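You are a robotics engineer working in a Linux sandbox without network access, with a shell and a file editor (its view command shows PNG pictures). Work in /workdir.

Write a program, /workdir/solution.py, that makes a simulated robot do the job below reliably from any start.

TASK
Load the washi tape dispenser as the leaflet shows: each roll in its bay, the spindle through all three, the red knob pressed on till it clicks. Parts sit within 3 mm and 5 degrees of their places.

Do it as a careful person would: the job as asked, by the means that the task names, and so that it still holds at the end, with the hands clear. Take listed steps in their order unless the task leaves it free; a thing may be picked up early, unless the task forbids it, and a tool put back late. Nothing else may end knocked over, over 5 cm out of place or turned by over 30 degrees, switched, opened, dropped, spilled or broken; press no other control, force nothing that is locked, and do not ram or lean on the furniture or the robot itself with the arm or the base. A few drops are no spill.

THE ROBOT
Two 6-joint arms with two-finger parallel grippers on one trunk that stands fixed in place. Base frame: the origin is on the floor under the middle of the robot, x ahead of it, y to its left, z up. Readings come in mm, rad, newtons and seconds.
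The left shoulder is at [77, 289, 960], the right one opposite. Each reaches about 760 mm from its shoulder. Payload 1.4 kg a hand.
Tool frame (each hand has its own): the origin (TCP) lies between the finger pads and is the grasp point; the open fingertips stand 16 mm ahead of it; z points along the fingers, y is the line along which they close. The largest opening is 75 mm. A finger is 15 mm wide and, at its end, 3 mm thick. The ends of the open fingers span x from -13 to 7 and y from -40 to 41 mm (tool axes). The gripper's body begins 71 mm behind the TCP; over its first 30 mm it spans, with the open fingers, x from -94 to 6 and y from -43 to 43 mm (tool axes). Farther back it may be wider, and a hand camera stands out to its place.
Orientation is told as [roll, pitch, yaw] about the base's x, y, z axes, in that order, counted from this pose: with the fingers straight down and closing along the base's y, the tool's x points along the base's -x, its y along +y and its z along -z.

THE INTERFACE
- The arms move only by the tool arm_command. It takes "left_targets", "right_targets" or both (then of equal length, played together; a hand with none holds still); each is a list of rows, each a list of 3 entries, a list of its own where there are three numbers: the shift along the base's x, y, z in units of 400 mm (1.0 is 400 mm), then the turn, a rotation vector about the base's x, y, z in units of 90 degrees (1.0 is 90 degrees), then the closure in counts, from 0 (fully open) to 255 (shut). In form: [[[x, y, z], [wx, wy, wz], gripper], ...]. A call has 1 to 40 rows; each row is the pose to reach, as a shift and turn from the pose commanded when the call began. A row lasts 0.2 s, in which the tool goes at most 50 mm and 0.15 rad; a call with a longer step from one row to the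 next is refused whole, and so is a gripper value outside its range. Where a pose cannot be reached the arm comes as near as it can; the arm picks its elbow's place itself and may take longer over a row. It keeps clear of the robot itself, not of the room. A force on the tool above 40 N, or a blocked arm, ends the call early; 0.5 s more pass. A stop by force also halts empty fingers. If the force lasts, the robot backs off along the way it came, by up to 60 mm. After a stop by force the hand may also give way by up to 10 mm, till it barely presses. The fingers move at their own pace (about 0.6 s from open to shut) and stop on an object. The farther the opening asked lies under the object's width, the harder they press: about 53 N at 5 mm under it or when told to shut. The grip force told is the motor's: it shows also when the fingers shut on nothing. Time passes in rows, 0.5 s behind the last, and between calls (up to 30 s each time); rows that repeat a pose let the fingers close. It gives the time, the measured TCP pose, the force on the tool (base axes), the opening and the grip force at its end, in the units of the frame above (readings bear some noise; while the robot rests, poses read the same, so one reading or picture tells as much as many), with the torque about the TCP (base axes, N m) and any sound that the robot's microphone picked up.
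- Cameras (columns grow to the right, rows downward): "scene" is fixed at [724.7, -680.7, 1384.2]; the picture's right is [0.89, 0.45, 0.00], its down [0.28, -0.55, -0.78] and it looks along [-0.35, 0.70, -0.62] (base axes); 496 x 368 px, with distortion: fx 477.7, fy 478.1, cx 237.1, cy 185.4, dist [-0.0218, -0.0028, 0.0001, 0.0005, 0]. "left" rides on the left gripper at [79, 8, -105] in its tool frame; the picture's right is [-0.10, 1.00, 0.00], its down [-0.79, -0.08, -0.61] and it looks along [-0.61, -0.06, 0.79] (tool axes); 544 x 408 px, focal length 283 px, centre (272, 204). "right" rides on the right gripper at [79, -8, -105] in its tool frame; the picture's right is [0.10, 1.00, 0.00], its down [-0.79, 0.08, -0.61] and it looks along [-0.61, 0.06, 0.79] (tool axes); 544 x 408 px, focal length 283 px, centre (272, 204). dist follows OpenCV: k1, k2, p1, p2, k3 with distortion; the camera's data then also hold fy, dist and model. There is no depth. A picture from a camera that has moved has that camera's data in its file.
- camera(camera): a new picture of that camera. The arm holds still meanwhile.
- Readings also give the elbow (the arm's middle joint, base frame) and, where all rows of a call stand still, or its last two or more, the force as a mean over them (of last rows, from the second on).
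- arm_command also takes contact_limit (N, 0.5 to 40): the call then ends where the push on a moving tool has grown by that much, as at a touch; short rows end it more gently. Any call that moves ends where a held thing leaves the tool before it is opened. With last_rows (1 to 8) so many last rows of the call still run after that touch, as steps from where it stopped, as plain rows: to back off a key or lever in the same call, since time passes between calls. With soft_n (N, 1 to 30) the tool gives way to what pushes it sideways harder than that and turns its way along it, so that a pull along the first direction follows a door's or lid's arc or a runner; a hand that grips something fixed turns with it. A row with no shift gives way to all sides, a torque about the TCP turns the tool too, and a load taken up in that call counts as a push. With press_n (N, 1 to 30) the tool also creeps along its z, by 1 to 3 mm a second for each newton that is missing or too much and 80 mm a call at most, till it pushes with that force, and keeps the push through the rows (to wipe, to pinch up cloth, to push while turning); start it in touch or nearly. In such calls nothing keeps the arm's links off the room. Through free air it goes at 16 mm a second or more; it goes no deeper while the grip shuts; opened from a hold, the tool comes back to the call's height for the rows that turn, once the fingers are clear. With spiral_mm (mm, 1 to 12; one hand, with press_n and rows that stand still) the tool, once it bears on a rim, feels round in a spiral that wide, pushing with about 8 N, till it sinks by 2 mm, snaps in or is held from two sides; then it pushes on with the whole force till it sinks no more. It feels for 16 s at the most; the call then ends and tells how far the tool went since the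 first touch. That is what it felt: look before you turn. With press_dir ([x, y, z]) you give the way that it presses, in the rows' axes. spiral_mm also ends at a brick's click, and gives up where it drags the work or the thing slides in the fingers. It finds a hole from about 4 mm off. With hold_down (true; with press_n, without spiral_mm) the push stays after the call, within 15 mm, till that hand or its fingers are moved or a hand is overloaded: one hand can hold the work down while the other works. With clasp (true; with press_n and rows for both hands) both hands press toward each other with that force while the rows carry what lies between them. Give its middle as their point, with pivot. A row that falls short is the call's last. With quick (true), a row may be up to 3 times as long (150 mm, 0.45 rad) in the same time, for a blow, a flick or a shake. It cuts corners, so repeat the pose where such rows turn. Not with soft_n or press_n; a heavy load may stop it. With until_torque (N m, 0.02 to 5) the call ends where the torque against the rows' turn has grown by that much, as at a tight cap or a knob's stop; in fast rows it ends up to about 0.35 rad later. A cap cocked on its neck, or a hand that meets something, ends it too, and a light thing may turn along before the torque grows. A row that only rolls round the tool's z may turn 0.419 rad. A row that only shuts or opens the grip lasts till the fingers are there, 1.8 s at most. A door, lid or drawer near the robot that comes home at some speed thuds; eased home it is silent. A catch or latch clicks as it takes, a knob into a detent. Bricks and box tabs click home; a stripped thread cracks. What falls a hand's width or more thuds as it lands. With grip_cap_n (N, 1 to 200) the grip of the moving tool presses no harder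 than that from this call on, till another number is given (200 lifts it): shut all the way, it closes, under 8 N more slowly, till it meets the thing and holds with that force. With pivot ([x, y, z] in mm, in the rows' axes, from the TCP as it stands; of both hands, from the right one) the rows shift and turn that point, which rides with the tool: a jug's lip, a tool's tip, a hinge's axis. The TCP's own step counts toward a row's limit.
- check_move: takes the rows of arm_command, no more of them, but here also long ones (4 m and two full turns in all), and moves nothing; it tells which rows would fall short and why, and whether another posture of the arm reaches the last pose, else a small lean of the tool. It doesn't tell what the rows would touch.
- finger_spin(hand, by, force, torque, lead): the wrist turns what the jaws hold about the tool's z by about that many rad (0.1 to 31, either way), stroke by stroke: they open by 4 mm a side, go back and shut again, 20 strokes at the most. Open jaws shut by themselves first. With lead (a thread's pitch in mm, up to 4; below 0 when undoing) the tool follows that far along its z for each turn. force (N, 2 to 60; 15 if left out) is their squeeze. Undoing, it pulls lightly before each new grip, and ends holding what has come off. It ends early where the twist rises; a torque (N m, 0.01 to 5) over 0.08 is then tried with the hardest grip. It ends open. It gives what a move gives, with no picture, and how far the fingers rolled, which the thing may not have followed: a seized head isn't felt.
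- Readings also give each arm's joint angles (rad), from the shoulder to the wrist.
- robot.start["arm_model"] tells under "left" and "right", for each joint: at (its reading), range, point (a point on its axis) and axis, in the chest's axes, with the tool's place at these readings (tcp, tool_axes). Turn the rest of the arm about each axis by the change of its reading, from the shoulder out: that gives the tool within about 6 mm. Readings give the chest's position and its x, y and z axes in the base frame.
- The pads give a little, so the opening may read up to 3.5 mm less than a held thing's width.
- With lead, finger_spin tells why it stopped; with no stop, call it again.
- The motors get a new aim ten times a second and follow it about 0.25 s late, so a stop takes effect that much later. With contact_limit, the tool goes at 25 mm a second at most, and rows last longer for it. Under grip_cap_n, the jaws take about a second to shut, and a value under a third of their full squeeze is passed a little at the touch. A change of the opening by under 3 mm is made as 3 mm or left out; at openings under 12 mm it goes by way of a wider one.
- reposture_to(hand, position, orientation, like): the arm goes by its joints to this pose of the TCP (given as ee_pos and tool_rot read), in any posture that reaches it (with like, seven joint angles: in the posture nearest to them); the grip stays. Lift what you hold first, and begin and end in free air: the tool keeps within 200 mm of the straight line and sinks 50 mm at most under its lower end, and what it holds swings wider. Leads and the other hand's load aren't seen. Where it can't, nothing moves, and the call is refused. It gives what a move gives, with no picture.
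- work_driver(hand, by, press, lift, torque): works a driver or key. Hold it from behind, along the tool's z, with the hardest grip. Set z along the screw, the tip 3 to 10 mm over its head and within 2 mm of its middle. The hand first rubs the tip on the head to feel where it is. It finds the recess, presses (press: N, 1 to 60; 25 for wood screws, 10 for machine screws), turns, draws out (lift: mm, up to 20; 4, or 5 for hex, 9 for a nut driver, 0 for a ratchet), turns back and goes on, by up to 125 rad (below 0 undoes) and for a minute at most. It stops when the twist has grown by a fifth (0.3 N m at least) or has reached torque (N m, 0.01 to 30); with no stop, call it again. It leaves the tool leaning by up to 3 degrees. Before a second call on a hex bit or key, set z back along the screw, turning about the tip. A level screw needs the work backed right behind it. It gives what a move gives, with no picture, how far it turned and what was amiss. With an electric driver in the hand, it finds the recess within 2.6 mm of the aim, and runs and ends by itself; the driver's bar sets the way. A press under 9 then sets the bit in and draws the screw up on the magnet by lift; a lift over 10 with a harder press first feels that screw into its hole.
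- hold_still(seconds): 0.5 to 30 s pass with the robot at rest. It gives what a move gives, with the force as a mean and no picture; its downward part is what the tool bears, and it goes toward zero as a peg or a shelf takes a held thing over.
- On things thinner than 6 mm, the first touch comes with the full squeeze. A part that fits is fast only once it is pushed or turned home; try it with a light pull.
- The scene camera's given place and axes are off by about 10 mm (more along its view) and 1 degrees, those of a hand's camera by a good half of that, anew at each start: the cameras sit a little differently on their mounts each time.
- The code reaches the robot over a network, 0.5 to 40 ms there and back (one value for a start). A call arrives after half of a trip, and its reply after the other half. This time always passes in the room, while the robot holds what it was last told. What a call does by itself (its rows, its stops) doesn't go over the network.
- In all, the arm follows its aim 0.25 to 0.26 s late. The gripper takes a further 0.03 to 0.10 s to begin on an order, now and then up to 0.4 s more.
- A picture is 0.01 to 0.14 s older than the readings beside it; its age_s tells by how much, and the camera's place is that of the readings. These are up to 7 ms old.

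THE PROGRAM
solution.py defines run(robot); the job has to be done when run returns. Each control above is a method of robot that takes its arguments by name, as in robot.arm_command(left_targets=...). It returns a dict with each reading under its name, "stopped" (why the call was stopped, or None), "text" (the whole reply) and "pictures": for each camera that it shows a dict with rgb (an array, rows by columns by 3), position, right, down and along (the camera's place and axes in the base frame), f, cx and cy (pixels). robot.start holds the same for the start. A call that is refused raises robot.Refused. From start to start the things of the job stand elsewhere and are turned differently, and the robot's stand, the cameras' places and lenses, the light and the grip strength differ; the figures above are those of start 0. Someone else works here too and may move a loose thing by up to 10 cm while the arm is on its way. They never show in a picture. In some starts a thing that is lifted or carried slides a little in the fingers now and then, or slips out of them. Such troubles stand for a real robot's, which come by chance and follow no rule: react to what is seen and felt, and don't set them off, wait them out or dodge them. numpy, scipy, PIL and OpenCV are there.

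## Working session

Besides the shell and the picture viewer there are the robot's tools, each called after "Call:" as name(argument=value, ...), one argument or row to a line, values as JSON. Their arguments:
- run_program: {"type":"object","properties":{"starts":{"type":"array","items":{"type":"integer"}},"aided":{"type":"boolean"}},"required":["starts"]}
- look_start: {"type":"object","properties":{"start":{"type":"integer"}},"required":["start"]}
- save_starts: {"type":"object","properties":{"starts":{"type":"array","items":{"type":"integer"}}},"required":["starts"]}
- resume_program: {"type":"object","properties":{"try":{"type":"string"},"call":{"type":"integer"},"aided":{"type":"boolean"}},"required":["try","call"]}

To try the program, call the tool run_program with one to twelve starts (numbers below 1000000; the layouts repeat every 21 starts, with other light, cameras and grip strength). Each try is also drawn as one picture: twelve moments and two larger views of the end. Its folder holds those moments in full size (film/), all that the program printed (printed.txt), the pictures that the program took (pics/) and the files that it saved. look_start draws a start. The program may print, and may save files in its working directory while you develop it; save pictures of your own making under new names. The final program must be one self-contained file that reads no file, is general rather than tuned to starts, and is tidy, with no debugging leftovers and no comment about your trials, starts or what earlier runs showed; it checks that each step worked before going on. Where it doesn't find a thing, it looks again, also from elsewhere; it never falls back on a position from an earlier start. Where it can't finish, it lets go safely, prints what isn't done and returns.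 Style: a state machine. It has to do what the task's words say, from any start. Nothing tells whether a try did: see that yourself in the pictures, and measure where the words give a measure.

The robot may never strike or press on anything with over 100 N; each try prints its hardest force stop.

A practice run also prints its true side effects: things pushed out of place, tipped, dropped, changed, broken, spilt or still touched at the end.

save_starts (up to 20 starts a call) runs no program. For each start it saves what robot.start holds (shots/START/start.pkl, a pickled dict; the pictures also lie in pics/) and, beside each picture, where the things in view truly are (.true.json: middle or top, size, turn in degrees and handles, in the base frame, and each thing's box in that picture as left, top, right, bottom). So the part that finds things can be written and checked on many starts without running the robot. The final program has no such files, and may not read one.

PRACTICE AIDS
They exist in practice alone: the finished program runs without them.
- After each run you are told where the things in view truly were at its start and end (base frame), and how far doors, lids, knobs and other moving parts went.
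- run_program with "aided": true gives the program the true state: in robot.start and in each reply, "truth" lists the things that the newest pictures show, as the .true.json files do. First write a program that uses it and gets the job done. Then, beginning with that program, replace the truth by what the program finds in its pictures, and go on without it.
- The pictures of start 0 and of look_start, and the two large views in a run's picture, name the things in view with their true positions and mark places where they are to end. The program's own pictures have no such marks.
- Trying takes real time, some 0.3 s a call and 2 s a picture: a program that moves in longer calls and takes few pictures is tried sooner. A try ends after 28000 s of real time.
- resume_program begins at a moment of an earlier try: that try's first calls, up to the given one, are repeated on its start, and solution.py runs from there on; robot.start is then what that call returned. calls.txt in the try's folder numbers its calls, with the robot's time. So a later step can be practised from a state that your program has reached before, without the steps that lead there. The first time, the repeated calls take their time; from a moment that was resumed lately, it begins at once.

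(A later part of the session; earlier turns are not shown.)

```bash
cd /workdir && cat src/f_scene.py src/e_world.py
```

```text
def resting_poses(name):
    """The ways in which a thing can lie on the table, at the origin; the usual one comes first."""
    def turned(count, M, full=2):
        return list(pose(about(2, np.arange(count) * full * np.pi / count)) @ M)
    if name == "stand":
        return [turned(24, np.eye(4))]
    if name == "spindle":
        middle = shift(-SHAFT_LENGTH / 2, 0, 0)
        lean = pose(about(1, (HEAD_RADIUS - SHAFT_RADIUS) / SHAFT_LENGTH))
        return [turned(36, shift(0, 0, REST_HEIGHT) @ middle), turned(24, middle @ shift(0, 0, HEAD_RADIUS) @ lean)]
    if name == "knob":
        up = shift(0, 0, KNOB_LENGTH / 2)
        return [[up @ FLAT], [up @ inv(FLAT)], turned(12, shift(0, 0, KNOB_RADIUS))]
    return [[shift(0, 0, ROLLS[name][0] / 2) @ FLAT], turned(6, shift(0, 0, ROLL_RADIUS), 1)]


def slanted_poses(name):
    """Poses for a part that has fallen onto something, with its axis in all likely directions."""
    count, low, high = {"spindle": (150, -0.55, 0.55), "knob": (60, -1, 1)}.get(name, (50, 0, 1))
    turns = about(2, 2.39996 * np.arange(count)) @ about(1, np.arcsin(np.linspace(low, high, count)))
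    return pose(turns, 45 * UP) @ shift(-SHAFT_LENGTH / 2 * (name == "spindle"), 0, 0)


def seats(name):
    """Where a part belongs, in the stand's frame."""
    if name == "spindle":
        return [shift(OUTER + HEAD_LENGTH / 2, *AXIS) @ HALF_TURN]
    if name == "knob":
        return [shift(OUTER - SHAFT_LENGTH - KNOB_LENGTH / 2, *AXIS)]
    return [shift(ROLLS[name][1], *AXIS) @ turn for turn in (np.eye(4), HALF_TURN)]


def distance_from(cells):
    """Negative inside."""
    outside, inside = (cv2.distanceTransform(np.uint8(c), cv2.DIST_L2, 5).clip(max=250) for c in (~cells, cells))
    return CELL * (outside - inside)


def look_up(cells, points):
    i, j = (((points[..., k] - GRID[0, 0, k]) / CELL + 0.5).astype(int).clip(0, cells.shape[k] - 1) for k in (0, 1))
    return cells[i, j]


class Scene(Estimate):
    """Finds and follows the things in pictures, and maps the leaflet and the free table."""

    SIZES = {"stand": (120, 120), "spindle": (125, 15), "knob": (30, 30), **dict.fromkeys(ROLLS, (50, 50))}
    LEAN = np.tan(20 * DEG)                 # of the leaflet
    SEEN, SURE = 0.25, 0.42                 # least score of a fit that is expected, and of one that isn't
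    NARROW, WIDE = (2.5, 1.7, 1.1, 0.8, 0.8), (4, 3, 2, 1.3, 0.8, 0.8)     # reach of a fit's rounds, in pixels
    FOUND = {"stand": 0.42, "spindle": 0.44, "knob": 0.55, **dict.fromkeys(ROLLS, 0.35)}    # in a search

    def __init__(self, arms):
        super().__init__(arms)
        self.leaflet = None                 # direction away from the robot, and the distance of its foot
        self.inland = np.full(GRID.shape[:2], 999.0)        # distance from the edge of the table
        self.open = np.full(GRID.shape[:2], 999.0)          # distance from things that aren't the job's

    def known(self):
        return [t for t in self.things.values()
                if t.origin is not None and (t.parent is not self.stand or self.stand.origin is not None)]

    def covers(self, view, thing=None):
        """Everything else that may hide a thing in this view."""
        back, out = inv(view.camera()), []
        for arm, q, width in view.postures:
            margin = 0.3 if thing and thing.parent is arm else 1.2 if arm is view.arm else 2.5
            out.append((hand_solid(round(width), arm is not view.arm), back @ arm.tool(q), margin))
            if arm is not view.arm:
                out += [(solid, back @ M, 0.0) for solid, M in zip(LIMBS, arm.limbs(q))]
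        return out + [(t.solid, back @ self.pose(t), 0.0) for t in self.known() if t is not thing]

    def set_white(self, views):
        """The table is the least warm of the bright surfaces below the cameras."""
        for arm in self.arms:
            pixels = []
            for v in (v for v in views if v.arm is arm):
                clear = v.from_above(v.clear_of(self.covers(v)), self.table) > 0.99
                near = (np.abs(GRID - [480, 0]) < [180, 250]).all(-1)
                pixels.append(v.from_above(v.image, self.table)[clear & near])
            pixels = np.vstack(pixels)
            pixels = pixels[(pixels.mean(1) > np.percentile(pixels.mean(1), 30)) & (pixels.max(1) < 250)]
            order = np.argsort(pixels[:, 2] / pixels[:, 0])
            arm.white = np.median(pixels[order[int(0.75 * len(order)):int(0.95 * len(order))]], 0)

    def match(self, view, thing, start, expected, spread, others, blurs=NARROW):
        """Fit from this start; the score counts edges, colour and nearness to what is expected."""
        fit = view.fit(thing.solid, start, expected, spread + np.diag([1e-2] * 3 + [1e-6] * 3), others, blurs)
        if fit is None:
            return 0, None
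        patch = view.patch(thing, fit[0], others)
        colours = np.maximum(view.colour(thing.name), 0.5 * view.unclear())
        colour = view.sample(colours, patch[None]).mean() if len(patch) > 4 else 0
        mask = view.silhouette(thing.solid, fit[0])
        around = cv2.dilate(mask, np.ones((11, 11))) > cv2.dilate(mask, np.ones((3, 3)))
        outside = view.colour(thing.name)[around].mean()
        score = fit[3] - 0.4 * max(0, 0.65 - colour + outside)
        return score - (self.wrong_face(view, fit[0], others) if thing.name == "knob" else 0), fit

    def wrong_face(self, view, M, others):
        """How much the knob's face that is in sight speaks against its pose: only the front has a dark hole."""
        facing = unit(inv(M)[:3, 3])[0]
        rings = [apply(M, np.c_[np.full(12, np.sign(facing) * KNOB_LENGTH / 2), circle(r, 12)]) for r in (3, 9.5)]
        rings = [view.project(ring[view.sees(ring, others)]) for ring in rings]
        if abs(facing) < 0.4 or min(map(len, rings)) < 6:
            return 0
        middle, rim = (np.median(view.sample(view.image, ring[None])[..., 0]) + 1 for ring in rings)
        return 0.2 * (middle > 0.9 * rim) if facing > 0 else np.clip(1.6 - 2 * middle / rim, 0, 0.7)

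    def track(self, view, thing, least=0.3):
        """Refine a thing's pose from a view and tell the score, or None if it should be out of sight."""
        self.age(view.arm, view.q)
        others = self.covers(view, thing)
        expected = inv(view.camera()) @ self.pose(thing)
        length = view.outline(thing.solid, expected, others)[3].sum()
        whole = thing.solid.visible(inv(expected)[:3, 3])[:, 13].sum() * view.f[0] / np.linalg.norm(expected[:3, 3])
        if length < max(40, 0 if thing.name == "spindle" and thing.parent else 0.75 * least * whole):
            return None
        expected, J = self.expect(view, thing)
        nudge = self.nudge(thing)
        spread = J @ self.P @ J.T + self.doubt(thing, *nudge)
        reach = 2.5 * np.sqrt(np.trace(spread[:3, :3]) / 2) * view.f[0] / np.linalg.norm(expected[:3, 3])
        starts = expected, view.slide(thing, expected, others, min(reach, 40))[1]
        score, fit = max((self.match(view, thing, M, expected, spread, others) for M in starts),
                         key=lambda m: m[0] - 0.002 * min(self.innovation(thing, expected, J, m[1])[2], 50) if m[1] else -1)
        if score < self.SURE + 0.1 and thing.parent is None:
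            wide = self.cast_about(view, thing, expected, 9 * spread, others)
            if wide[0] > max(self.SURE, score + 0.1):
                score, fit = wide
        if score < self.SEEN:
            return score
        before = self.P.copy()
        for _ in range(6 if score > self.SURE else 2):
            if self.innovation(thing, expected, J, fit)[2] < 20:
                self.update(thing, expected, J, fit)
                return score
            #D say('    loosen',thing.name,view.arm.hand,untwist(inv(expected)@fit[0])*[1,1,1,57,57,57])
            self.loosen(thing, *nudge)
            if thing.parent is not view.arm:
                self.loosen_arm(view.arm)
        self.P = before
        return 0

    def cast_about(self, view, thing, expected, spread, others):
        """The best fit a little way off what is expected, also nearer or farther."""
        far = np.linalg.norm(expected[:3, 3])
        slid = [view.slide(thing, pose(p=expected[:3, 3] * d / far) @ expected, others, 16 * view.f[0] / far)
                for d in (-16, -8, 0, 8, 16)]
        return max((self.match(view, thing, M, expected, spread, others, self.WIDE)
                    for _, M in sorted(slid, key=lambda s: -s[0])[:2]), key=lambda m: m[0])

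    def nudge(self, thing):
        """How far a thing may have slid unnoticed, along and about its parent's axes."""
        if thing.parent is None:
            rise = 2.5 if thing.name == "spindle" else 0.1
            return (3, 3, rise), (0.5 * rise * DEG, 0.5 * rise * DEG, 3 * DEG)
        if thing.parent is self.stand:
            return (1.5, 0.7, 0.7), (0, 1.5 * DEG, 1.5 * DEG)
        return (1.5, 0.5, 1.5), (0.5 * DEG, 3 * DEG, 0.5 * DEG)

    def before_leaflet(self, points):
        away, foot = self.leaflet
        back = np.minimum(self.LEAN * (points[..., 2] - self.table), 165)       # higher up there is a wall
        return (foot + back - points[..., :2] @ away) / np.hypot(1, self.LEAN)

    def candidates(self, view, thing, fallen):
        """Points over the table where a patch of the thing's colour and size is seen."""
        clear, height = view.clear_of(self.covers(view, thing)), self.table + (45 if fallen else 20)
        patch, table = (view.from_above(view.colour(n) * clear, height) for n in (thing.name, "table"))
        length, width = np.array(self.SIZES[thing.name]) / CELL
        size, n = (length + width) / 2, int(length)
        cells, response = np.moveaxis(np.mgrid[-n:n + 1, -n:n + 1], 0, -1), 0
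        for c, s in circle(1, 24)[:1 if length == width else 12]:
            u, v = cells @ [c, s] / length, cells @ [-s, c] / width
            core = (u * u + v * v < 0.3) if length == width else (np.abs(u) < 0.5) & (np.abs(v) < 0.5)
            rim = (cv2.dilate(np.uint8(core), np.ones((9, 9))) > 0) & ~core
            response = np.maximum(response, cv2.filter2D(patch, -1, core / core.sum() - 1.3 * rim / rim.sum()))
        if not fallen:
            response = response * (cv2.GaussianBlur(table, (0, 0), 0.3 * size + 3) / 0.25).clip(max=1)
        response = response * (self.inland > -10)
        peaks = (response == cv2.dilate(response, np.ones((int(size),) * 2))) & (response > 0.08)
        return [(r, view, spot) for r, spot in zip(response[peaks], GRID[peaks])]

    def suppose(self, thing, M, fallen):
        if fallen:
            self.put(thing, M, [18] * 3, [12 * DEG] * 3)
        else:
            self.lay(thing, M, 20, 12 * DEG)

    def guesses(self, thing, view, spot, fallen):
        """Fits of the thing, in each way that it can lie, at a spot of one view."""
        self.age(view.arm, view.q)
        others, back, place = self.covers(view, thing), inv(view.camera()), shift(*spot, self.table)
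        reach = (0.2 * self.SIZES[thing.name][0] + 8) * view.f[0] / np.linalg.norm((back @ place)[:3, 3])
        for poses in [slanted_poses(thing.name)] if fallen else resting_poses(thing.name):
            slid = [(*view.slide(thing, back @ G, others, reach), G) for G in place @ poses]
            for _, start, guess in sorted(slid, key=lambda s: -s[0])[:min(1 + len(poses) // 8, 6)]:
                self.suppose(thing, guess, fallen)
                expected, J = self.expect(view, thing)
                score, fit = self.match(view, thing, start, expected, J @ self.P @ J.T, others, self.WIDE)
                if score > self.FOUND[thing.name]:
                    seen, k = view.camera() @ fit[0], int(abs(guess[2, 0]) > 0.5)
                    yaw = np.arctan2(*seen[1::-1, k]) - np.arctan2(*guess[1::-1, k])
                    lying = pose(about(2, yaw) @ guess[:3, :3], [*seen[:2, 3], guess[2, 3]])
                    yield score, seen if fallen else lying, view, fit

    def findings(self, thing, views, near, fallen=False):
        """Scores and states of the filter for poses at which a thing is seen to lie on the table, or
        else to have fallen onto something. `near` may give a point that it can't be far from."""
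        before, found = self.save(), []
        spots = [c for view in views for c in self.candidates(view, thing, fallen)]
        spots = sorted((c for c in spots if near is None or np.linalg.norm(c[2] - near) < 140), key=lambda c: -c[0])
        guesses = [g for _, view, spot in spots[:5] for g in self.guesses(thing, view, spot, fallen)]
        guesses.sort(key=lambda g: -g[0])
        self.restore(before)
        tried = []
        for score, M, view, fit in guesses:
            if len(tried) > 4 + 3 * fallen or score < guesses[0][0] - 0.2:
                break
            if any(np.abs((M - N)[:3, [0, 3]] / [0.2, 8]).max() < 1 for N in tried):
                continue
            tried.append(M)
            self.suppose(thing, M, fallen)
            self.age(view.arm, view.q)
            self.update(thing, *self.expect(view, thing), fit)
            scores = [score] + self.scores(thing, [v for v in views if v is not view], 0.6)
            if fallen:
                doubt = 0.04 if self.settle(thing) else 1
                scores = self.scores(thing, views, 0.45)
            else:
                doubt = 0.05 * (not thing.handled and abs(M[2, 3] - self.table - resting_poses(thing.name)[0][0][2, 3]) > 4)
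            found.append(((np.sum(scores) + 0.2) / (len(scores) + 0.5) - doubt, self.save()))
            #D say('  finding',thing.name,'fallen'*fallen,'%.2f'%found[-1][0],self.pose(thing)[:3,3].round(),self.pose(thing)[:3,0].round(1),np.array(scores)*10)
            self.restore(before)
        return [f for f in found if f[0] > self.FOUND[thing.name]]

    def settle(self, thing):
        """Whether a fallen thing can be where it is supposed. If it touches the stand, it belongs to that."""
        M = self.pose(thing)
        points = apply(M, thing.solid.edges[:, :3])
        if self.stand.solid.distance(apply(inv(self.pose(self.stand)), points)).min() < 5:
            self.put(thing, M, [3] * 3, [5 * DEG] * 3, self.stand)
        return -5 < points[:, 2].min() - self.table < 72 and self.before_leaflet(points).min() > -12

    def findings_in_stand(self, part, views):
        """The same for a part that has come into its seat, or part of the way."""
        before, found = self.save(), []
        for back in {"spindle": range(0, 80, 8), "knob": (0, 5)}.get(part.name, [0]):
            M = self.pose(self.stand) @ seats(part.name)[0] @ shift(-back, 0, 0)
            self.put(part, M, (2, 1, 1), (0, 1.5 * DEG, 1.5 * DEG), self.stand)
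            found.append((self.judge(part, views), self.save()))
            self.restore(before)
        return [f for f in found if f[0] > 0.35]

    def find(self, thing, views, near=None, least=0.0):
        """Search these views for a thing. If it isn't found, it stays where it was thought to be."""
        before, thing.origin = self.save(), None
        found = self.findings(thing, views, near)
        if thing.handled and thing is not self.stand and self.stand.origin is not None:
            found += self.findings_in_stand(thing, views)
            if not any(score > self.FOUND[thing.name] + 0.2 for score, _ in found):
                found += self.findings(thing, views, thing.lost if near is None else near, fallen=True)
        score, state = max(found, key=lambda f: f[0], default=(least, None))
        #D say('find',thing.name,'%.2f'%score)
        self.restore(state if score > least else before)
        return score > least

    def find_again(self, thing, views, score):
        """Search round a thing's place, which has this score, for one that is clearly better."""
        return self.find(thing, views, self.middle(thing), score + 0.15)

    def middle(self, thing):
        return apply(self.pose(thing), thing.solid.edges[:, :3]).mean(0)[:2]

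    def lose(self, thing):
        thing.lost, thing.origin = self.middle(thing), None

    def scores(self, thing, views, least):
        return [score for score in (self.track(view, thing, least) for view in views) if score is not None]

    def judge(self, thing, views, unseen=0):
        """Follow a thing through the views and tell how well they bear out its pose."""
        scores = self.scores(thing, views, 0.45)
        #D say('judge',thing.name,np.array(scores)*10)
        return (np.sum(scores) + 0.1) / (len(scores) + 0.5) if scores else unseen

    def find_leaflet(self, views):
        """The leaning plane behind the stand on which the print agrees between the two cameras."""
        prints = []
        for v in views:
            clear, light = v.clear_of(self.covers(v)), np.log(v.image.mean(2) + 20)
            fine, coarse = (cv2.GaussianBlur(light * clear, (0, 0), s) / (cv2.GaussianBlur(clear, (0, 0), s) + 1e-3)
                            for s in (2, 9))
            prints.append((fine - coarse).clip(-0.25, 0.25) * clear)
        middle = self.pose(self.stand)[:2, 3]
        along, height = np.mgrid[-260:261:10, 20:280:10].reshape(2, -1)

        def best(angles, distances):
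            scores = []
            for a in angles:
                away = distances[:, None] + height * self.LEAN
                flat = np.stack(np.broadcast_arrays(away, along, self.table + height), -1)
                points = apply(pose(about(2, a), [*middle, 0]), flat)
                left, right = (sum(v.at(p, points) for v, p in zip(views, prints) if v.arm is arm) for arm in self.arms)
                scores.append((left * right).sum(1))
            i, j = np.unravel_index(np.argmax(scores), np.shape(scores))
            return angles[i], distances[j]
        angle, distance = best(np.arange(-80, 81, 4) * DEG, np.arange(30, 340, 8))
        angle, distance = best(angle + np.arange(-4, 5) * DEG, distance + np.arange(-10, 11, 2))
        away = np.array([np.cos(angle), np.sin(angle)])
        self.leaflet = away, middle @ away + distance

    def map_table(self, views):
        """The table is the plain grey area round the stand; what else stands on it is clutter."""
        grey = seen = 0
        for v in views:
            clear = v.clear_of(self.covers(v))
            soft = cv2.GaussianBlur(np.log(v.image.mean(2) + 20), (0, 0), 1)
            plain = np.hypot(cv2.Sobel(soft, -1, 1, 0), cv2.Sobel(soft, -1, 0, 1)) < 0.4
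            grey = grey + v.from_above(v.colour("table") * plain * clear, self.table)
            seen = seen + v.from_above(clear, self.table)
        before = GRID @ self.leaflet[0] < self.leaflet[1]
        free = cv2.morphologyEx(np.uint8((grey > 0.45 * seen + 0.2) & before), cv2.MORPH_OPEN, np.ones((3, 3)))
        count, labels = cv2.connectedComponents(free)
        near = np.linalg.norm(GRID - self.pose(self.stand)[:2, 3], axis=2) < 250
        sizes = np.bincount(labels[near & (free > 0)], minlength=count)
        cells = cv2.findNonZero(np.uint8(sizes[labels] > 0.15 * sizes.max()))
        top = cv2.fillConvexPoly(np.zeros_like(free), cv2.convexHull(cells), 1)
        self.inland = distance_from(top == 0)
        self.open = distance_from((self.inland > 12) & (grey < 0.4 * seen) & (seen > 0.5))
        self.claim(self.known())

    def claim(self, things):
        """What was seen at the places of these things isn't clutter."""
        ground, clutter = np.dstack([GRID, np.full(GRID.shape[:2], self.table + 20)]), self.open < 0
        for thing in things:
            clutter &= thing.solid.distance(apply(inv(self.pose(thing)), ground)) > 32
        self.open = distance_from(cv2.morphologyEx(np.uint8(clutter), cv2.MORPH_OPEN, np.ones((3, 3))) > 0)


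# ---------------------------------------------------------------- what is where

FLAT = pose(about(1, np.pi / 2))            # a part lying with its x downward
HALF_TURN = pose(about(2, np.pi))


class Thing:
    def __init__(self, name, solid, slot):
        self.name, self.solid, self.slot = name, solid, slot
        self.parent = None                  # the table, an arm or the stand
        self.origin = None                  # pose in the parent's frame; None while it is not found
        self.handled = False
        self.lost = None                    # the place over which it was last known to be


class Estimate:
    """Kalman filter over the errors of both arms, the table's height and the poses of the things."""

    ARM_SPREAD = np.r_[np.array([0.7, 0.7, 0.7, 2.5, 2, 3]) * DEG, 15, 8, 8, [0.6 * DEG] * 3]
    TIP_SPREAD = np.array([3.5, 8, 3.0])                    # of the fingertips' place as the arms stand at first
    PLAY = np.r_[[1.1] * 3, [0.4 * DEG] * 3]                # the part of an arm's error that changes as it moves
    TABLE = 36

    def __init__(self, arms):
        self.arms = list(arms)
        solids = {"stand": stand_solid(), **{name: roll_solid(ROLLS[name][0]) for name in ROLLS},
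                  "spindle": spindle_solid(), "knob": knob_solid()}
        self.things = {n: Thing(n, s, np.arange(6) + 37 + 6 * i) for i, (n, s) in enumerate(solids.items())}
        self.stand = self.things["stand"]
        self.x = np.zeros(37 + 6 * len(solids))
        self.x[self.TABLE] = 740
        self.P = np.diag(np.r_[np.tile(np.r_[self.ARM_SPREAD, self.PLAY], 2), 15, np.ones(6 * len(solids))] ** 2)
        self.slots = {arm: np.arange(18) + 18 * i for i, arm in enumerate(self.arms)}
        self.last_q = {arm: arm.q for arm in self.arms}
        for arm, k in self.slots.items():
            J = np.array([(arm.tool(error=e) - arm.tool())[:3, 3] / 1e-6 for e in 1e-6 * np.eye(18)]).T
            P = self.P[np.ix_(k, k)]
            self.P[np.ix_(k, k)] = np.linalg.inv(np.linalg.inv(P) + J.T @ np.diag(self.TIP_SPREAD ** -2) @ J)

    @property
    def table(self):
        return self.x[self.TABLE]

    def save(self):
        return self.x.copy(), self.P.copy(), dict(self.last_q), [(t.parent, t.origin) for t in self.things.values()]

    def restore(self, state):
        self.x, self.P, self.last_q = state[0].copy(), state[1].copy(), dict(state[2])
        for thing, place in zip(self.things.values(), state[3]):
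            thing.parent, thing.origin = place
        for arm in self.arms:
            arm.error = self.x[self.slots[arm]]

    def frame(self, parent, x):
        if parent is None:
            return shift(0, 0, x[self.TABLE])
        return parent.tool(error=x[self.slots[parent]]) if isinstance(parent, Arm) else self.pose(parent, x)

    def pose(self, thing, x=None):
        x = self.x if x is None else x
        return self.frame(thing.parent, x) @ thing.origin @ twist(x[thing.slot])

    def put(self, thing, M, shifts, turns, parent=None):
        """Set a thing's pose anew, with its uncertainty along and about the parent's axes."""
        thing.parent, thing.origin = parent, inv(self.frame(parent, self.x)) @ M
        self.x[thing.slot] = self.P[thing.slot] = self.P[:, thing.slot] = 0
        self.loosen(thing, shifts, turns)

    def lay(self, thing, M, shift_by, turn_by):
        self.put(thing, M, (shift_by, shift_by, 0.15), (0.1 * DEG, 0.1 * DEG, turn_by))

    def doubt(self, thing, shifts, turns):
        R = np.kron(np.eye(2), thing.origin[:3, :3])
        return R.T @ np.diag(np.r_[shifts, turns] ** 2.0) @ R

    def loosen(self, thing, shifts, turns):
        self.P[np.ix_(thing.slot, thing.slot)] += self.doubt(thing, shifts, turns)

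    def loosen_arm(self, arm):
        k = self.slots[arm]
        self.P[k, k] += np.r_[0.1 * self.ARM_SPREAD, 1.5 * self.PLAY] ** 2

    def age(self, arm, q):
        """Forget as much of the arm's play as it has moved."""
        keep = np.exp(-np.abs(q - self.last_q[arm]).max() / 0.6 - 0.01)
        k = self.slots[arm][12:]
        self.x[k] *= keep
        self.P[k] *= keep
        self.P[:, k] *= keep
        self.P[k, k] += (1 - keep ** 2) * self.PLAY ** 2
        self.last_q[arm], arm.error = q, self.x[self.slots[arm]]

    def expect(self, view, thing):
        """The thing's pose in the camera's frame and its derivative by the state."""
        def relative(x):
            return inv(view.camera(x[self.slots[view.arm]])) @ self.pose(thing, x)
        used, link = [self.TABLE, *self.slots[view.arm]], thing
        while isinstance(link, Thing):
            used, link = used + [*link.slot], link.parent
        M, J = relative(self.x), np.zeros((6, len(self.x)))
        for i in {*used, *self.slots.get(link, [])}:
            D = inv(M) @ relative(self.x + 1e-6 * (np.arange(len(self.x)) == i))
            J[:, i] = np.array([*D[:3, 3], D[2, 1], D[0, 2], D[1, 0]]) / 1e-6
        return M, J

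    def innovation(self, thing, expected, J, fit):
        """Gain terms of a fit, and how surprising it is."""
        M, H, g = fit[:3]
        ray = np.r_[inv(M)[:3, 3] * 0.005, 0, 0, 0]
        spin = 0.2 * DEG if thing is self.stand else 3.0
        floor = np.diag(np.r_[[np.linalg.norm(ray) / 5] * 3, spin, 0.2 * DEG, 0.2 * DEG] ** 2) + np.outer(ray, ray)
        residual = g + H @ untwist(inv(expected) @ M)
        soften = np.linalg.inv(np.eye(6) + H @ (J @ self.P @ J.T + floor))
        miss = np.linalg.solve(H + 1e-3 * np.diag([1, 1, 1, 300, 300, 300]), residual)
        return soften @ H, soften @ residual, miss @ soften @ H @ miss

    def update(self, thing, expected, J, fit):
        H, g, _ = self.innovation(thing, expected, J, fit)
        K = self.P @ J.T
        self.x += K @ g
        self.P -= K @ H @ K.T
        self.P = (self.P + self.P.T) / 2
        for other in self.things.values():
            if other.origin is not None:
                other.origin = other.origin @ twist(self.x[other.slot])
                self.x[other.slot] = 0
        for arm in self.arms:
            arm.error = self.x[self.slots[arm]]
```

```bash
cd /workdir && cat src/i_job.py
```

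```text
# ---------------------------------------------------------------- the job

# Poses to look from, for the left hand: azimuth, tilt and place of the tool.
OVERVIEW = [(-8, 0, (300, 130, 1010)), (-8, 24, (350, 140, 1030)), (-8, 46, (340, 150, 1050))]
ELSEWHERE = [(-60, 5, (400, 220, 930)), (20, -15, (330, 110, 930)), (-25, 10, (450, 100, 940))]
PATIENCE = 14                               # troubles before the job is given up


class Job(Worker):
    """The state machine: each state is a method that returns the next one, or None at the end."""

    def __init__(self, robot):
        super().__init__(robot)
        self.parts = [t for t in self.world.things.values() if t is not self.stand]     # in the leaflet's order
        self.spindle, self.knob = self.parts[-2:]
        self.move = self.source = None      # the move under way, and the place that its thing was taken from
        self.backing = None                 # the right hand's grip on the head, while the knob is pressed on
        self.shifts, self.searches = Counter(), Counter()
        self.choices = self.troubles = 0
        self.setbacks = 0                   # troubles of the move under way

    def run(self):
        state = self.survey
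        while state:
            #D note_state(self,state)
            try:
                state = state()
            except (Changed, Stopped, self.robot.Refused) as trouble:
                #D say('TROUBLE',trouble)
                print(f"{state.__name__}: {trouble}")
                self.troubles, self.setbacks = self.troubles + 1, self.setbacks + 1
                self.world.shyness = min(self.world.shyness + 10 * isinstance(trouble, Barred), 20)
                state = None if state == self.release else self.recover if self.troubles < PATIENCE + 2 else self.release
        for part in self.parts:
            if not self.done(part):
                print(f"Not done: the {part.name}{' roll' * (part.name in ROLLS)} isn't in its place.")

    def done(self, part):
        return self.world.loaded(part) and (part is not self.knob or self.clicked())

    def before_pin(self, by):
        return self.move.end @ shift(-PIN_LENGTH - by, 0, 0)

    def scout(self, lookouts):
        """Pictures from these poses, by the hands that are free."""
        world, views = self.world, []
        for azimuth, tilt, (x, y, z) in lookouts:
            for arm in (a for a in self.arms if not world.held(a)):
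                goal = arm.joints(pose(hand_turn(arm.side * azimuth * DEG, tilt * DEG), (x, arm.side * y, z)))
                if world.ease_at(arm, goal[None], 75, {}, None, [self.other(arm).q])[0] > GOOD:
                    with suppress(Changed):
                        self.go(arm, goal, 75)
                        views.append(self.picture(arm))
        return views

    def locate(self, views):
        """Check where the things are, and search for those that aren't there."""
        world = self.world
        for thing in world.things.values():
            if thing in world.known() and not isinstance(thing.parent, Arm) and not self.is_there(thing, views):
                world.lose(thing)
            if thing.origin is None:
                world.find(thing, views)
        world.note_rest()

    def is_there(self, thing, views):
        """Whether a thing is seen at its place, or else near it on the table."""
        world, before = self.world, self.world.save()
        score = world.judge(thing, views, unseen=1)
        if score > (0.33 if thing.parent is None else 0.2):
            return True
        world.restore(before)
        return thing.parent is None and (world.find_again(thing, views, score) or score > 0.22)

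    # states

    def survey(self):
        """Look over the table, and learn how the cameras sit and what colour they give it."""
        world, views = self.world, []
        for azimuth, tilt, (x, y, z) in OVERVIEW:
            self.follow({a: [a.joints(pose(hand_turn(a.side * azimuth * DEG, tilt * DEG), (x, a.side * y, z)))]
                         for a in self.arms}, FAST)
            views += [self.picture(arm) for arm in self.arms]
        for arm in self.arms:
            locate_camera(arm, [v for v in views if v.arm is arm])
        world.set_white(views)
        if not world.find(self.stand, views) and not world.find(self.stand, views + self.scout(ELSEWHERE[:2])):
            print("The stand isn't to be seen.")
            return None
        world.find_leaflet(views)
        world.map_table(views)
        for part in self.parts:
            world.find(part, views)
        world.map_table(views)
        world.note_rest()
        return self.choose

    def search(self):
        """Look again, and from elsewhere if something is still missing."""
        world = self.world
        missing = [t for t in self.parts if t not in world.known() and not t.handled]
        views = [self.picture(arm) for arm in self.arms] + self.scout(OVERVIEW[:2])
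        self.locate(views)
        if len(world.known()) < len(world.things):
            for arm in filter(world.held, self.arms):
                self.go(arm, world.aside(arm))
                views += [self.picture(arm)] + self.scout(OVERVIEW[:2])
            self.locate(views + self.scout(ELSEWHERE))
        world.claim(t for t in missing if t in world.known())
        self.searches.update(t for t in world.things.values() if t not in world.known())
        return self.choose

    def choose(self):
        world = self.world
        #D report(self)
        part = next((p for p in self.parts if not self.done(p)), None)
        for thing in (t for t in world.things.values() if t not in world.known()):
            if self.searches[thing] < (2 if thing in (part, self.stand) else 1):
                return self.search
        self.choices += 1
        if self.stand.origin is None or part and part.origin is None or self.choices > 3 * PATIENCE:
            return self.give_up
        if any(map(world.held, self.arms)):
            return self.go_on
        if part is None:
            return self.inspect
        self.move, self.setbacks = world.next_move(part, self.shifts), 0
        return self.fetch if self.move else self.give_up

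    def fetch(self):
        move, world = self.move, self.world
        arm, thing = move.arm, move.thing
        threaded = thing.parent is self.stand and world.threaded(thing)
        self.park(self.other(arm))
        self.reach_for(move)
        self.source = world.middle(thing)
        world.note_rest()
        self.clasp(move)
        if not threaded:
            self.lift(arm)
            self.confirm([arm], thing)
        return self.delivery()

    def delivery(self):
        if not self.move.loads:
            return self.set_down
        return {self.spindle: self.thread_spindle, self.knob: self.offer_knob}.get(self.move.thing, self.seat_roll)

    def go_on(self):
        """After a setback, deliver what the hand holds if that can still be done, and else lay it down."""
        move, world = self.move, self.world
        if not move.loads or self.setbacks > 2 or not world.can_load(move) or world.unsettled():
            self.move = world.laying(move, self.source)
        return self.delivery()

    def set_down(self):
        self.lay_down(self.move)
        self.shifts[self.move.thing] += 1
        return self.choose

    def seat_roll(self):
        move, world = self.move, self.world
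        arm, roll = move.arm, move.thing
        high, over, near = (shift(x, 0, z) @ move.end for x, z in zip(ENTRY[roll.name], DESCENT))
        middle = ROLLS[roll.name][1], AXIS[0], 55
        self.arrive(move, high, move.end, middle, (0.2 * move.end[0, 0], -0.5, 1), (8, 0.3, 0.3))
        self.bring(move, over, (1.2, 3, 3, 2 * DEG), self.arms)
        self.bring(move, near, (2, 2, 3, 2 * DEG), self.arms)
        for back, drop in ((0.8, 7), (1.8, 9), (0, 11)):        # a leaning hand jams only on the ridge ahead of it
            low, last = (shift(0, 0, z) @ move.end @ shift(-back, 0, 0) for z in (17, 1))
            self.bring(move, low, (1, 1.5, 2.5, 1.2 * DEG), self.arms)
            self.glide(arm, self.loading_pose(move, last), GENTLE, free=False)
            self.confirm(self.arms, self.stand, roll)
            #D say('before release',world.in_stand(roll)[:3,3]-move.end[:3,3])
            if world.misfit(roll)[0] < drop:
                break
        else:
            raise Changed(f"the {roll.name} roll doesn't go down into its bay")
        self.leave_in_stand(arm)
        self.confirm(self.arms, self.stand, roll)
        #D say('seated',roll.name,roll.origin[:3,3]-move.end[:3,3],roll.origin[:3,0]*57)
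        return self.choose

    def thread_spindle(self):
        move, world, arm, spindle = self.move, self.world, self.right, self.spindle
        length = SHAFT_LENGTH + PIN_LENGTH

        def short(by):
            return move.end @ shift(-by, 0, 0)
        if world.shortfall(spindle) > length:
            self.arrive(move, shift(0, 0, 45) @ short(TRAVEL), short(TRAVEL), (70, *AXIS), (-0.2, -1, 0.6), (3, 1, 3))
            self.bring(move, short(TRAVEL), (2, 2, 2, 1.5 * DEG), self.arms)
            self.bring(move, short(length + 3), (1.5, 1, 1, 1 * DEG), self.arms)
        for by, tight in ((102, False), (85, True), (55, False), (20, False), (0, True)):
            for push in (1.0, 2.0, 2.8) if tight else (0, 1.0, 2.0):
                if world.shortfall(spindle) > by + 2.5:
                    path = self.working_in(move, short(by), 0, (push > 0) * (0.4 + 0.3 * push) * DEG)
                    self.follow({arm: path}, GENTLE, {arm: -push * world.pose(self.stand)[:3, 0]}, 8, free=False)
                    self.confirm(self.arms, self.stand, spindle)
                    #D say('insert',by,push,world.in_stand(spindle)[:3,3]-short(by)[:3,3],world.in_stand(spindle)[:3,0]*57,world.pose(self.stand)[:2,3],heading(world.pose(self.stand))*57.3)
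            if world.shortfall(spindle) > by + THREADED["spindle"] - 1:
                raise Changed("the spindle doesn't go in")
        self.leave_in_stand(arm)
        self.confirm(self.arms, self.stand, spindle)
        #D say('seated spindle',spindle.origin[:3,3]-move.end[:3,3],spindle.origin[:3,0]*57)
        return self.choose

    def offer_knob(self):
        """Line the knob up with the pin, and take hold of the spindle's head to back it."""
        move, world = self.move, self.world
        apart = not world.threaded(self.knob)
        if apart:
            start = shift(0, 0, 45) @ self.before_pin(15)
            self.arrive(move, start, self.before_pin(0), (-65, *AXIS), (0, -1, 1), (5, 0.5, 0.5))
            self.bring(move, self.before_pin(9), (2, 1.5, 1.5, 1.2 * DEG), self.arms)
        self.backing = world.regrip(self.spindle, [self.left.joints(self.loading_pose(move, move.end))])
        self.reach_for(self.backing, watchful=False)
        self.clasp(self.backing)
        return self.engage_knob if apart else self.press_knob

    def engage_knob(self):
        """Work the knob onto the pin lightly. Where it meets the pin's end instead, line it up anew."""
        world, left, right = self.world, self.left, self.right
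        for force, radius in ((2.5, 0.7), (2, 1.2), (1.5, 2.2), (2.5, 3)):
            self.confirm([right], self.stand, self.spindle)
            self.bring(self.move, self.before_pin(3), (2, 0.6, 0.6, 1.2 * DEG), [left])
            self.squeeze({left: self.working_in(self.move, self.move.end, radius, 0),
                          right: self.working_in(self.backing, self.backing.end, 0, 0.3 * radius * DEG)}, force, 20)
            left_to_go = gap(world.pose(self.knob), world.pose(self.spindle))[0] + FLEX * force - SPAN
            #D say('engage',force,'left to go %.1f'%left_to_go,world.in_stand(self.knob)[:3,3],world.in_stand(self.spindle)[:3,3])
            if left_to_go < 4.5:
                return self.press_knob
            self.bear({arm: np.zeros(3) for arm in self.arms})
        raise Changed("the knob doesn't go onto the pin")

    def press_knob(self):
        """Press the knob and the spindle's head together till it clicks."""
        world, left, right = self.world, self.left, self.right
        goals = {move.arm: [move.arm.joints(self.loading_pose(move, move.end))] for move in (self.move, self.backing)}
        for peak in (20, 24, 28, 32):
            if not self.clicked():
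                with suppress(Stopped):     # the robot eases off by itself where a push seems to be blocked
                    self.squeeze(goals, 10)
                    #D say('press',peak,world.in_stand(self.knob)[:3,3],world.in_stand(self.spindle)[:3,3],left.force,right.force)
                    self.surge(peak / 10)
        self.squeeze(goals, 0.5, 10)
        if not self.clicked():
            raise Changed("the knob doesn't click")
        self.leave_in_stand(left)
        self.follow({right: goals[right]}, GENTLE, {right: -1.2 * world.pose(self.stand)[:3, 0]}, 4, free=False)
        self.leave_in_stand(right)
        return self.choose

    def inspect(self):
        """See that every part sits in its place, and take the hands away."""
        world = self.world
        for arm in self.arms:
            self.park(arm)
        views = []
        for arm in self.arms:
            target = world.pose(self.stand) @ shift(-25 * arm.side, *AXIS)
            self.go(arm, world.viewpoint(arm, target @ shift(0, 0, 30), (-0.3 * arm.side, -0.4, 1), (3, 1, 1)), 75)
            views.append(self.picture(arm))
            self.park(arm)
        for thing in world.things.values():
            world.judge(thing, views)
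            #D if thing is not self.stand: say('final',thing.name,world.in_stand(thing)[:3,3]-seats(thing.name)[0][:3,3],'%.1f'%(world.misfit(thing)[1]*57))
        return None if all(map(self.done, self.parts)) else self.choose

    def recover(self):
        """Get the hands out of harm's way with what they still hold."""
        world = self.world
        for arm in (a for a in self.arms if world.held(a) and not self.holds(a)):
            world.lose(world.held(arm))
        pushing = {arm: np.zeros(3) for arm in self.arms if arm.push.any() and world.held(arm) is not self.stand}
        if pushing:
            self.bear(pushing)
        for arm in self.arms:
            thing = world.held(arm)
            short = world.shortfall(thing) if thing in (self.spindle, self.knob) and self.stand in world.known() else np.inf
            if thing is None and arm.closure == 255 and arm.width > 3:
                self.let_go(arm, arm.width)
            elif self.clicked() if thing is self.knob else short < THREADED["spindle"]:
                self.leave_in_stand(arm)
            elif short < (TRAVEL if thing is self.spindle else PIN_LENGTH + 10):
                back = (TRAVEL if thing is self.spindle else PIN_LENGTH + 10) - short
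                self.glide(arm, pose(p=-back * world.pose(thing)[:3, 0]) @ arm.tool(), 2 * GENTLE, free=False)
            height = world.table + 115 - arm.tool()[2, 3]
            if height > 10 or world.held(arm) is self.stand:
                with suppress(Barred):
                    (self.lift if world.held(arm) else self.withdraw)(arm, max(height, 0))
        return self.search if self.troubles < PATIENCE else self.give_up

    def give_up(self):
        """Lay down what a hand holds, and take the hands away."""
        world = self.world
        if any(map(world.held, self.arms)):
            self.lay_down(world.laying(self.move, self.source))
        for arm in self.arms:
            self.park(arm)

    def release(self):
        """Where nothing else works, lower what a hand holds till it meets something, and let go."""
        world = self.world
        for arm in filter(world.held, self.arms):
            load = world.held(arm)
            path = arm.joints(pose(p=np.outer(np.arange(0, -300, -3), UP)) @ arm.tool())
            touch = np.argmax(world.ease_at(arm, path, arm.width, {load: None}, load) < 0)
            with suppress(Stopped):
                self.follow({arm: path[:touch + 1]}, SLOW, free=False)
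            self.let_go(arm, arm.width)
            world.lose(load)
            self.withdraw(arm, 80)


def run(robot):
    Job(robot).run()
```

```bash
cd /workdir && cat src/h_work.py; cat dev/p4.py dev/v5.py dev/ed.py build.sh
```

```text
# ---------------------------------------------------------------- skills

STAND_WEIGHT, STAND_MIDDLE = 5.8, (0, 0, 15)
SPAN = SHAFT_LENGTH + (HEAD_LENGTH + KNOB_LENGTH) / 2       # from the head's middle to the seated knob's
FLEX = 0.68                                 # mm for each newton that the hands press together with
# A roll comes down clear of its neighbours: its heights over the seat, and its offsets along the axis there.
DESCENT = (68, 55, 32)
ENTRY = {"teal": (5, 5, 2), "pink": (2, 2, 0), "yellow": (-2.3, -2.3, -2)}


class Changed(Exception):
    """Things aren't as the plan took them to be."""


class Worker(Body):
    """Looks, takes things and puts them down."""

    def __init__(self, robot):
        super().__init__(robot)
        self.world = Planner(self.arms)
        self.stand, self.other = self.world.stand, self.world.other
        self.views = []                     # the newest pictures
        self.alarms = Counter()             # how often each thing was missed while the work was on another

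    def picture(self, arm):
        return View(self.robot.camera(camera=arm.hand)["pictures"][arm.hand], arm, self.arms)

    def look(self, arms, things):
        """Refine the poses of the things from new pictures; tells the best score of each that was in sight."""
        for arm in self.arms:
            self.world.age(arm, arm.q)
        self.views, scores = [self.picture(arm) for arm in arms], {}
        #D before=snap(self)
        for view in self.views:
            for thing in things:
                score = self.world.track(view, thing)
                #D note_track(self,view,thing,score)
                if score is not None:
                    scores[thing] = max(score, scores.get(thing, 0))
        #D note_look(self,before,things)
        return scores

    def confirm(self, arms, *things):
        """See that the things are in their places. Only what a hand holds may be out of sight."""
        scores = self.look(arms, things)
        for thing in things:
            if scores.get(thing, isinstance(thing.parent, Arm)) < Scene.SEEN:
                raise Changed(f"the {thing.name} isn't where it was expected")

    def watch(self, arm, *things):
        """See these things and look over all others, since they may have been moved meanwhile."""
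        world = self.world
        before = {t: world.pose(t) for t in world.known() if t.parent is None}
        scores = self.look([arm, self.other(arm)], world.known())
        for thing in things:
            if scores.get(thing, 0) < Scene.SEEN:
                raise Changed(f"the {thing.name} isn't where it was expected")
        for other, M in before.items():
            score = scores.get(other, 1) if self.alarms[other] < 3 else 1
            missing = score < Scene.SURE and not world.find_again(other, self.views, score) and score < 0.15
            if missing or np.linalg.norm((world.pose(other) - M)[:2, 3]) > 20:
                self.alarms[other] += 1
                raise Changed(f"the {other.name} isn't where it was")

    def go(self, arm, goal, width=None):
        """Travel to these joint angles, while the fingers open to this width. An idle arm makes way."""
        world, other, span = self.world, self.other(arm), max(arm.width, width or 0)
        if np.abs(goal - arm.q).max() < 0.02:
            if width is not None and arm.closure != closure_for(width):
                self.set_fingers(arm, width)
            return
        route, parked = world.route(arm, goal, span, other.q), world.parked(other)
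        if route.ease < GOOD + 0.3 and not world.held(other) and np.abs(parked - other.q).max() > 0.1:
            first, then = world.route(other, parked, other.width, arm.q), world.route(arm, goal, span, parked)
            if first.safe and first.cost + then.cost < route.cost + 500 and then.ease > route.ease:
                #D say('go',other.hand,len(first.path),round(first.ease,1),'makes way',round(route.ease,1))
                self.follow({other: first.path}, FAST)
                route = then
        #D say('go',arm.hand,len(route.path),round(route.ease,1))
        if not route.safe:
            raise Changed("there is no free way")
        arm.closure = arm.closure if width is None else closure_for(width)
        self.follow({arm: route.path}, FAST if route.ease > FAIR else 0.6 * FAST)

    def park(self, arm):
        self.go(arm, self.world.parked(arm), 75)

    def miss(self, arm, M):
        distance, angle = gap(arm.tool(), M)
        return np.hypot(distance, 50 * angle)

    def glide(self, arm, M, speed=SLOW, within=0.0, free=True):
        """Go straight to a pose. With `within`, make up for what the joints fall short by."""
        for attempt in range(4):
            path = arm.joints(line(arm.tool(), M, 5))
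            if arm.room(path[-1]) < min(-0.3, arm.room(arm.q)):
                raise Changed("a pose is out of reach")
            self.follow({arm: path}, GENTLE if attempt else speed, free=free)
            #D say('  glide',arm.hand,attempt,'miss %.1f'%self.miss(arm,M),M[:3,3]-arm.tool()[:3,3])
            if not 0 < within < self.miss(arm, M):
                return
            if self.miss(arm, M) > (8 if attempt > 1 else 12):
                raise Changed("something is in the way")

    def reach_for(self, move, watchful=True):
        """Bring the open fingers round a thing, by sight."""
        arm, thing, world = move.arm, move.thing, self.world
        marks = [self.stand] if thing.parent is self.stand else []

        def tool(height):
            return above(world.pose(thing) @ move.spin @ move.grip, height)
        self.go(arm, arm.joints(tool(HOVER)), WIDTHS[thing.name] + OPENING)
        if watchful:
            self.watch(arm, thing)
        else:
            self.confirm([arm], *marks, thing)
        for height, within in ((24, 2), (0, 1.5)):
            self.glide(arm, tool(height), within=within)
            self.confirm([arm], *marks, thing)
        if self.miss(arm, tool(0)) > 1.5:
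            self.glide(arm, tool(0), GENTLE, 1)

    def clasp(self, move):
        """Shut the fingers on a thing, which they centre between them."""
        arm, thing, world = move.arm, move.thing, self.world
        place = inv(arm.tool()) @ world.pose(thing) @ move.spin
        self.set_fingers(arm, 0)
        #D say('clasp',thing.name,arm.width,untwist(place@move.grip)*[1,1,1,57,57,57])
        off = untwist(place @ move.grip) * [1, 0, 1, 0, 1, 0]
        world.put(thing, arm.tool() @ twist(off) @ inv(move.grip), (1, 0.4, 1), (DEG, 2 * DEG, DEG), arm)
        thing.handled = True
        arm.push_point = apply(thing.origin, [STAND_MIDDLE if thing is self.stand else (0, 0, 0)])[0]
        self.check_hold(arm)

    def holds(self, arm):
        return -6 < arm.width - WIDTHS[self.world.held(arm).name] < 3

    def check_hold(self, arm):
        if not self.holds(arm):
            raise Changed(f"the {self.world.held(arm).name} isn't held well")

    def lift(self, arm, height=45):
        if self.world.held(arm) is self.stand:
            self.bear({arm: STAND_WEIGHT * UP})
        self.glide(arm, shift(0, 0, height) @ arm.tool())
        self.check_hold(arm)

    def holding(self, move, M):
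        """The tool's pose that brings what it holds to M."""
        place = move.thing.origin
        return M @ inv(place if move.thing is self.stand else spun(place, inv(move.grip)[:3, 1]))

    def loading_pose(self, move, place):
        return self.holding(move, self.world.pose(self.stand) @ place)

    def let_go(self, arm, width):
        if arm.push.any():
            self.bear({arm: np.zeros(3)})
        self.set_fingers(arm, width + OPENING - 3)

    def withdraw(self, arm, height=45):
        self.glide(arm, above(arm.tool(), height))

    def leave_in_stand(self, arm):
        """Let go of a part that has reached its seat, or is threaded, and take the hand away."""
        world, part = self.world, self.world.held(arm)
        place = seats(part.name)[0]
        if part.name not in ROLLS:
            place = place @ shift(-max(world.shortfall(part), -2), 0, 0)
        self.let_go(arm, WIDTHS[part.name])
        world.put(part, world.pose(self.stand) @ place, (1.5, 0.7, 0.7), (0, 0.7 * DEG, 0.7 * DEG), self.stand)
        self.withdraw(arm)

    def lay_down(self, move):
        """Set the held thing down on the table."""
        arm, thing, world = move.arm, move.thing, self.world
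        height = move.end[2, 3] - world.table

        def tool(over):
            return self.holding(move, pose(move.end[:3, :3], [*move.end[:2, 3], world.table + height + over]))
        self.park(self.other(arm))
        self.go(arm, arm.joints(tool(40)))
        self.check_hold(arm)
        self.watch(arm, thing)
        self.glide(arm, tool(10), within=2)
        self.confirm([arm], thing)
        self.glide(arm, tool(-1), GENTLE, free=False)
        self.let_go(arm, WIDTHS[thing.name])
        world.lay(thing, pose(move.end[:3, :3], [*world.pose(thing)[:2, 3], world.table + height]), 3, 3 * DEG)
        self.withdraw(arm)
        self.confirm([arm], thing)

    def bring(self, move, place, within, arms):
        """Bring the held part to a place in the stand's frame, by sight. `within` gives what may be
        left along the stand's axes in mm, and of the angle."""
        arm, thing, world = move.arm, move.thing, self.world
        for attempt in range(5):
            self.glide(arm, self.loading_pose(move, place), within=min(within[:3]))
            self.check_hold(arm)
            self.confirm(arms, self.stand, thing)
            now = world.in_stand(thing)
            off = np.abs([*(now - place)[:3, 3], np.linalg.norm(np.cross(now[:3, 0], place[:3, 0]))]) / within
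            #D say('bring',thing.name,place[:3,3],'off',(now-place)[:3,3],'%.1f'%(off[3]*within[3]*57),'in hand',untwist(spun(thing.origin,inv(move.grip)[:3,1])@move.grip)*[1,1,1,57,57,57])
            if off.max() < 1 + 0.2 * attempt:
                return
        if off.max() > 2.5:
            raise Changed(f"the {thing.name} can't be lined up")

    def arrive(self, move, start, entry, middle, toward, weights):
        """Carry the part to `start`, in the stand's frame. The other hand's camera takes a place from which
        it sees the part at `entry`, and where it is clear of the way to the seat and up from there."""
        world, arm, other = self.world, move.arm, self.other(move.arm)
        self.go(arm, arm.joints(self.loading_pose(move, start)))
        self.check_hold(arm)
        stand = world.pose(self.stand)
        start, entering, seated = (self.loading_pose(move, place) for place in (start, entry, move.end))
        way = [above(seated, 45), *line(entering, seated, 30), *line(entering, start, 30), entering]
        beside, things = arm.joints(np.array(way)), [(move.thing, stand @ entry), (self.stand, stand)]
        self.go(other, world.viewpoint(other, stand @ shift(*middle), toward, weights, beside, things), 75)
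        self.watch(arm, self.stand, move.thing)
        if not world.can_load(move):
            raise Changed(f"the {move.thing.name} can't be loaded as it is held")

    def working_in(self, move, place, radius, nod):
        """Joint angles that take the held part to a place in the stand's frame, circling."""
        goal = self.world.pose(self.stand) @ place
        now = spun(self.world.pose(move.thing), goal[:3, 1])
        return [move.arm.joints(self.holding(move, M)) for M in circling(now, goal, radius, nod)]

    def squeeze(self, paths, force, rows=8):
        """Take both hands along their paths, while they come to push toward each other with this force."""
        axis = self.world.pose(self.stand)[:3, 0]
        self.follow(paths, GENTLE, {self.left: force * axis, self.right: -force * axis}, rows, free=False)

    def clicked(self):
        return "snap" in self.heard or "click" in self.heard
# simulated planning on all layouts
from lib import *
W=worlds();STATE['out']=open(os.devnull,'w')
def f(M): return '(%d,%d,%d)'%(M[0,3],M[1,3],heading(M)/DEG)
ks=eval(sys.argv[1])
for k in ks:
    E=W[k];T=E.things;t0=time.time();s=f'{k}: {f(E.pose(E.stand))}';sh=Counter()
    for t in T.values(): t.handled=False
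    for step in range(16):
        part=next((p for p in list(T.values())[1:] if not E.loaded(p)),None)
        if part is None: break
        m=E.next_move(part,sh)
        if m is None: s+=' STUCK '+part.name;break
        if m.loads:
            s+=f' {m.thing.name[:3]}:{m.arm.hand[0]}{m.ease:.1f}'+'*'*int(m.arm.side*m.end[0,0]<0);E.put(m.thing,E.pose(E.stand)@m.end,(1,1,1),(0,0,0),E.stand)
            if m.thing.name=='knob':
                l,r=E.arms;S=E.pose(E.stand);ql=l.joints(S@m.end@m.grip);b=E.regrip(T['spindle'],[ql]);qr=r.joints(S@b.end@b.grip);s+=' back %.1f'%b.ease
                for a,q,G,sg in((l,ql,m.grip,1),(r,qr,b.grip,-1)):
                    a.q=q;a.reading=a.motor_pose(q);a.push_point=inv(G)[:3,3];s+=" room %.2f"%a.room(q+a.strain(q,25*sg*S[:3,0],a.push_point))
        else:
            s+=f' [{m.thing.name} {m.arm.hand[0]}{m.ease:.1f} {f(m.end)}]';E.lay(m.thing,m.end,1,.1);sh[m.thing]+=1
    print(s,'%.0fs'%(time.time()-t0),flush=True)
from lib import *
k=int(sys.argv[1]);keep={}
for run in SURV[k::2]:
    arms,V,tr=load_survey(run);t0=time.process_time()
    for a in arms.values(): locate_camera(a,[v for v in V if v.arm is a])
    E=Planner(arms.values());E.set_white(V);s=''
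    for n in ['stand','teal','pink','yellow','spindle','knob']:
        t=E.things[n];ok=E.find(t,V)
        r='ok' if ok else 'LOST'
        if n=='stand': E.find_leaflet(V);E.map_table(V)
        s+='' if ok else ' LOST '+n
    E.map_table(V);e={n:untwist(inv(tr[n])@E.pose(t)) for n,t in E.things.items() if t.origin is not None}
    L=tr.get('leaflet');ls=''
    if L is not None: foot=apply(L,[[-210,-82,-140],[210,-82,-140]]);ls=E.before_leaflet(foot)
    print(run,s,'err',np.array([np.linalg.norm(x[:3]) for x in e.values()]),np.array([e['stand'][5],e.get('spindle',[0]*6)[5]])/DEG,ls,round(time.process_time()-t0,1))
    for v in V: v.cache={}
    keep[run]=(E,V,tr)
pickle.dump(keep,open(f'v5_{k}.pkl','wb'))
def sub(f,a,b,n=1):
    s=open('/workdir/src/'+f).read();assert s.count(a)>=1,(f,a);assert n==0 or s.count(a)==n,(f,a,s.count(a));open('/workdir/src/'+f,'w').write(s.replace(a,b))
#!/bin/bash
# build.sh [final | extra files]
cd /workdir
if [ "$1" = final ]; then cat src/*.py | grep -v '^ *#D ' > solution.py
else (cat src/*.py | sed 's/#D //'; cat dev/dbg.py "$@" dev/rec.py) > solution.py; fi
python -m py_compile solution.py && wc -l solution.py
```

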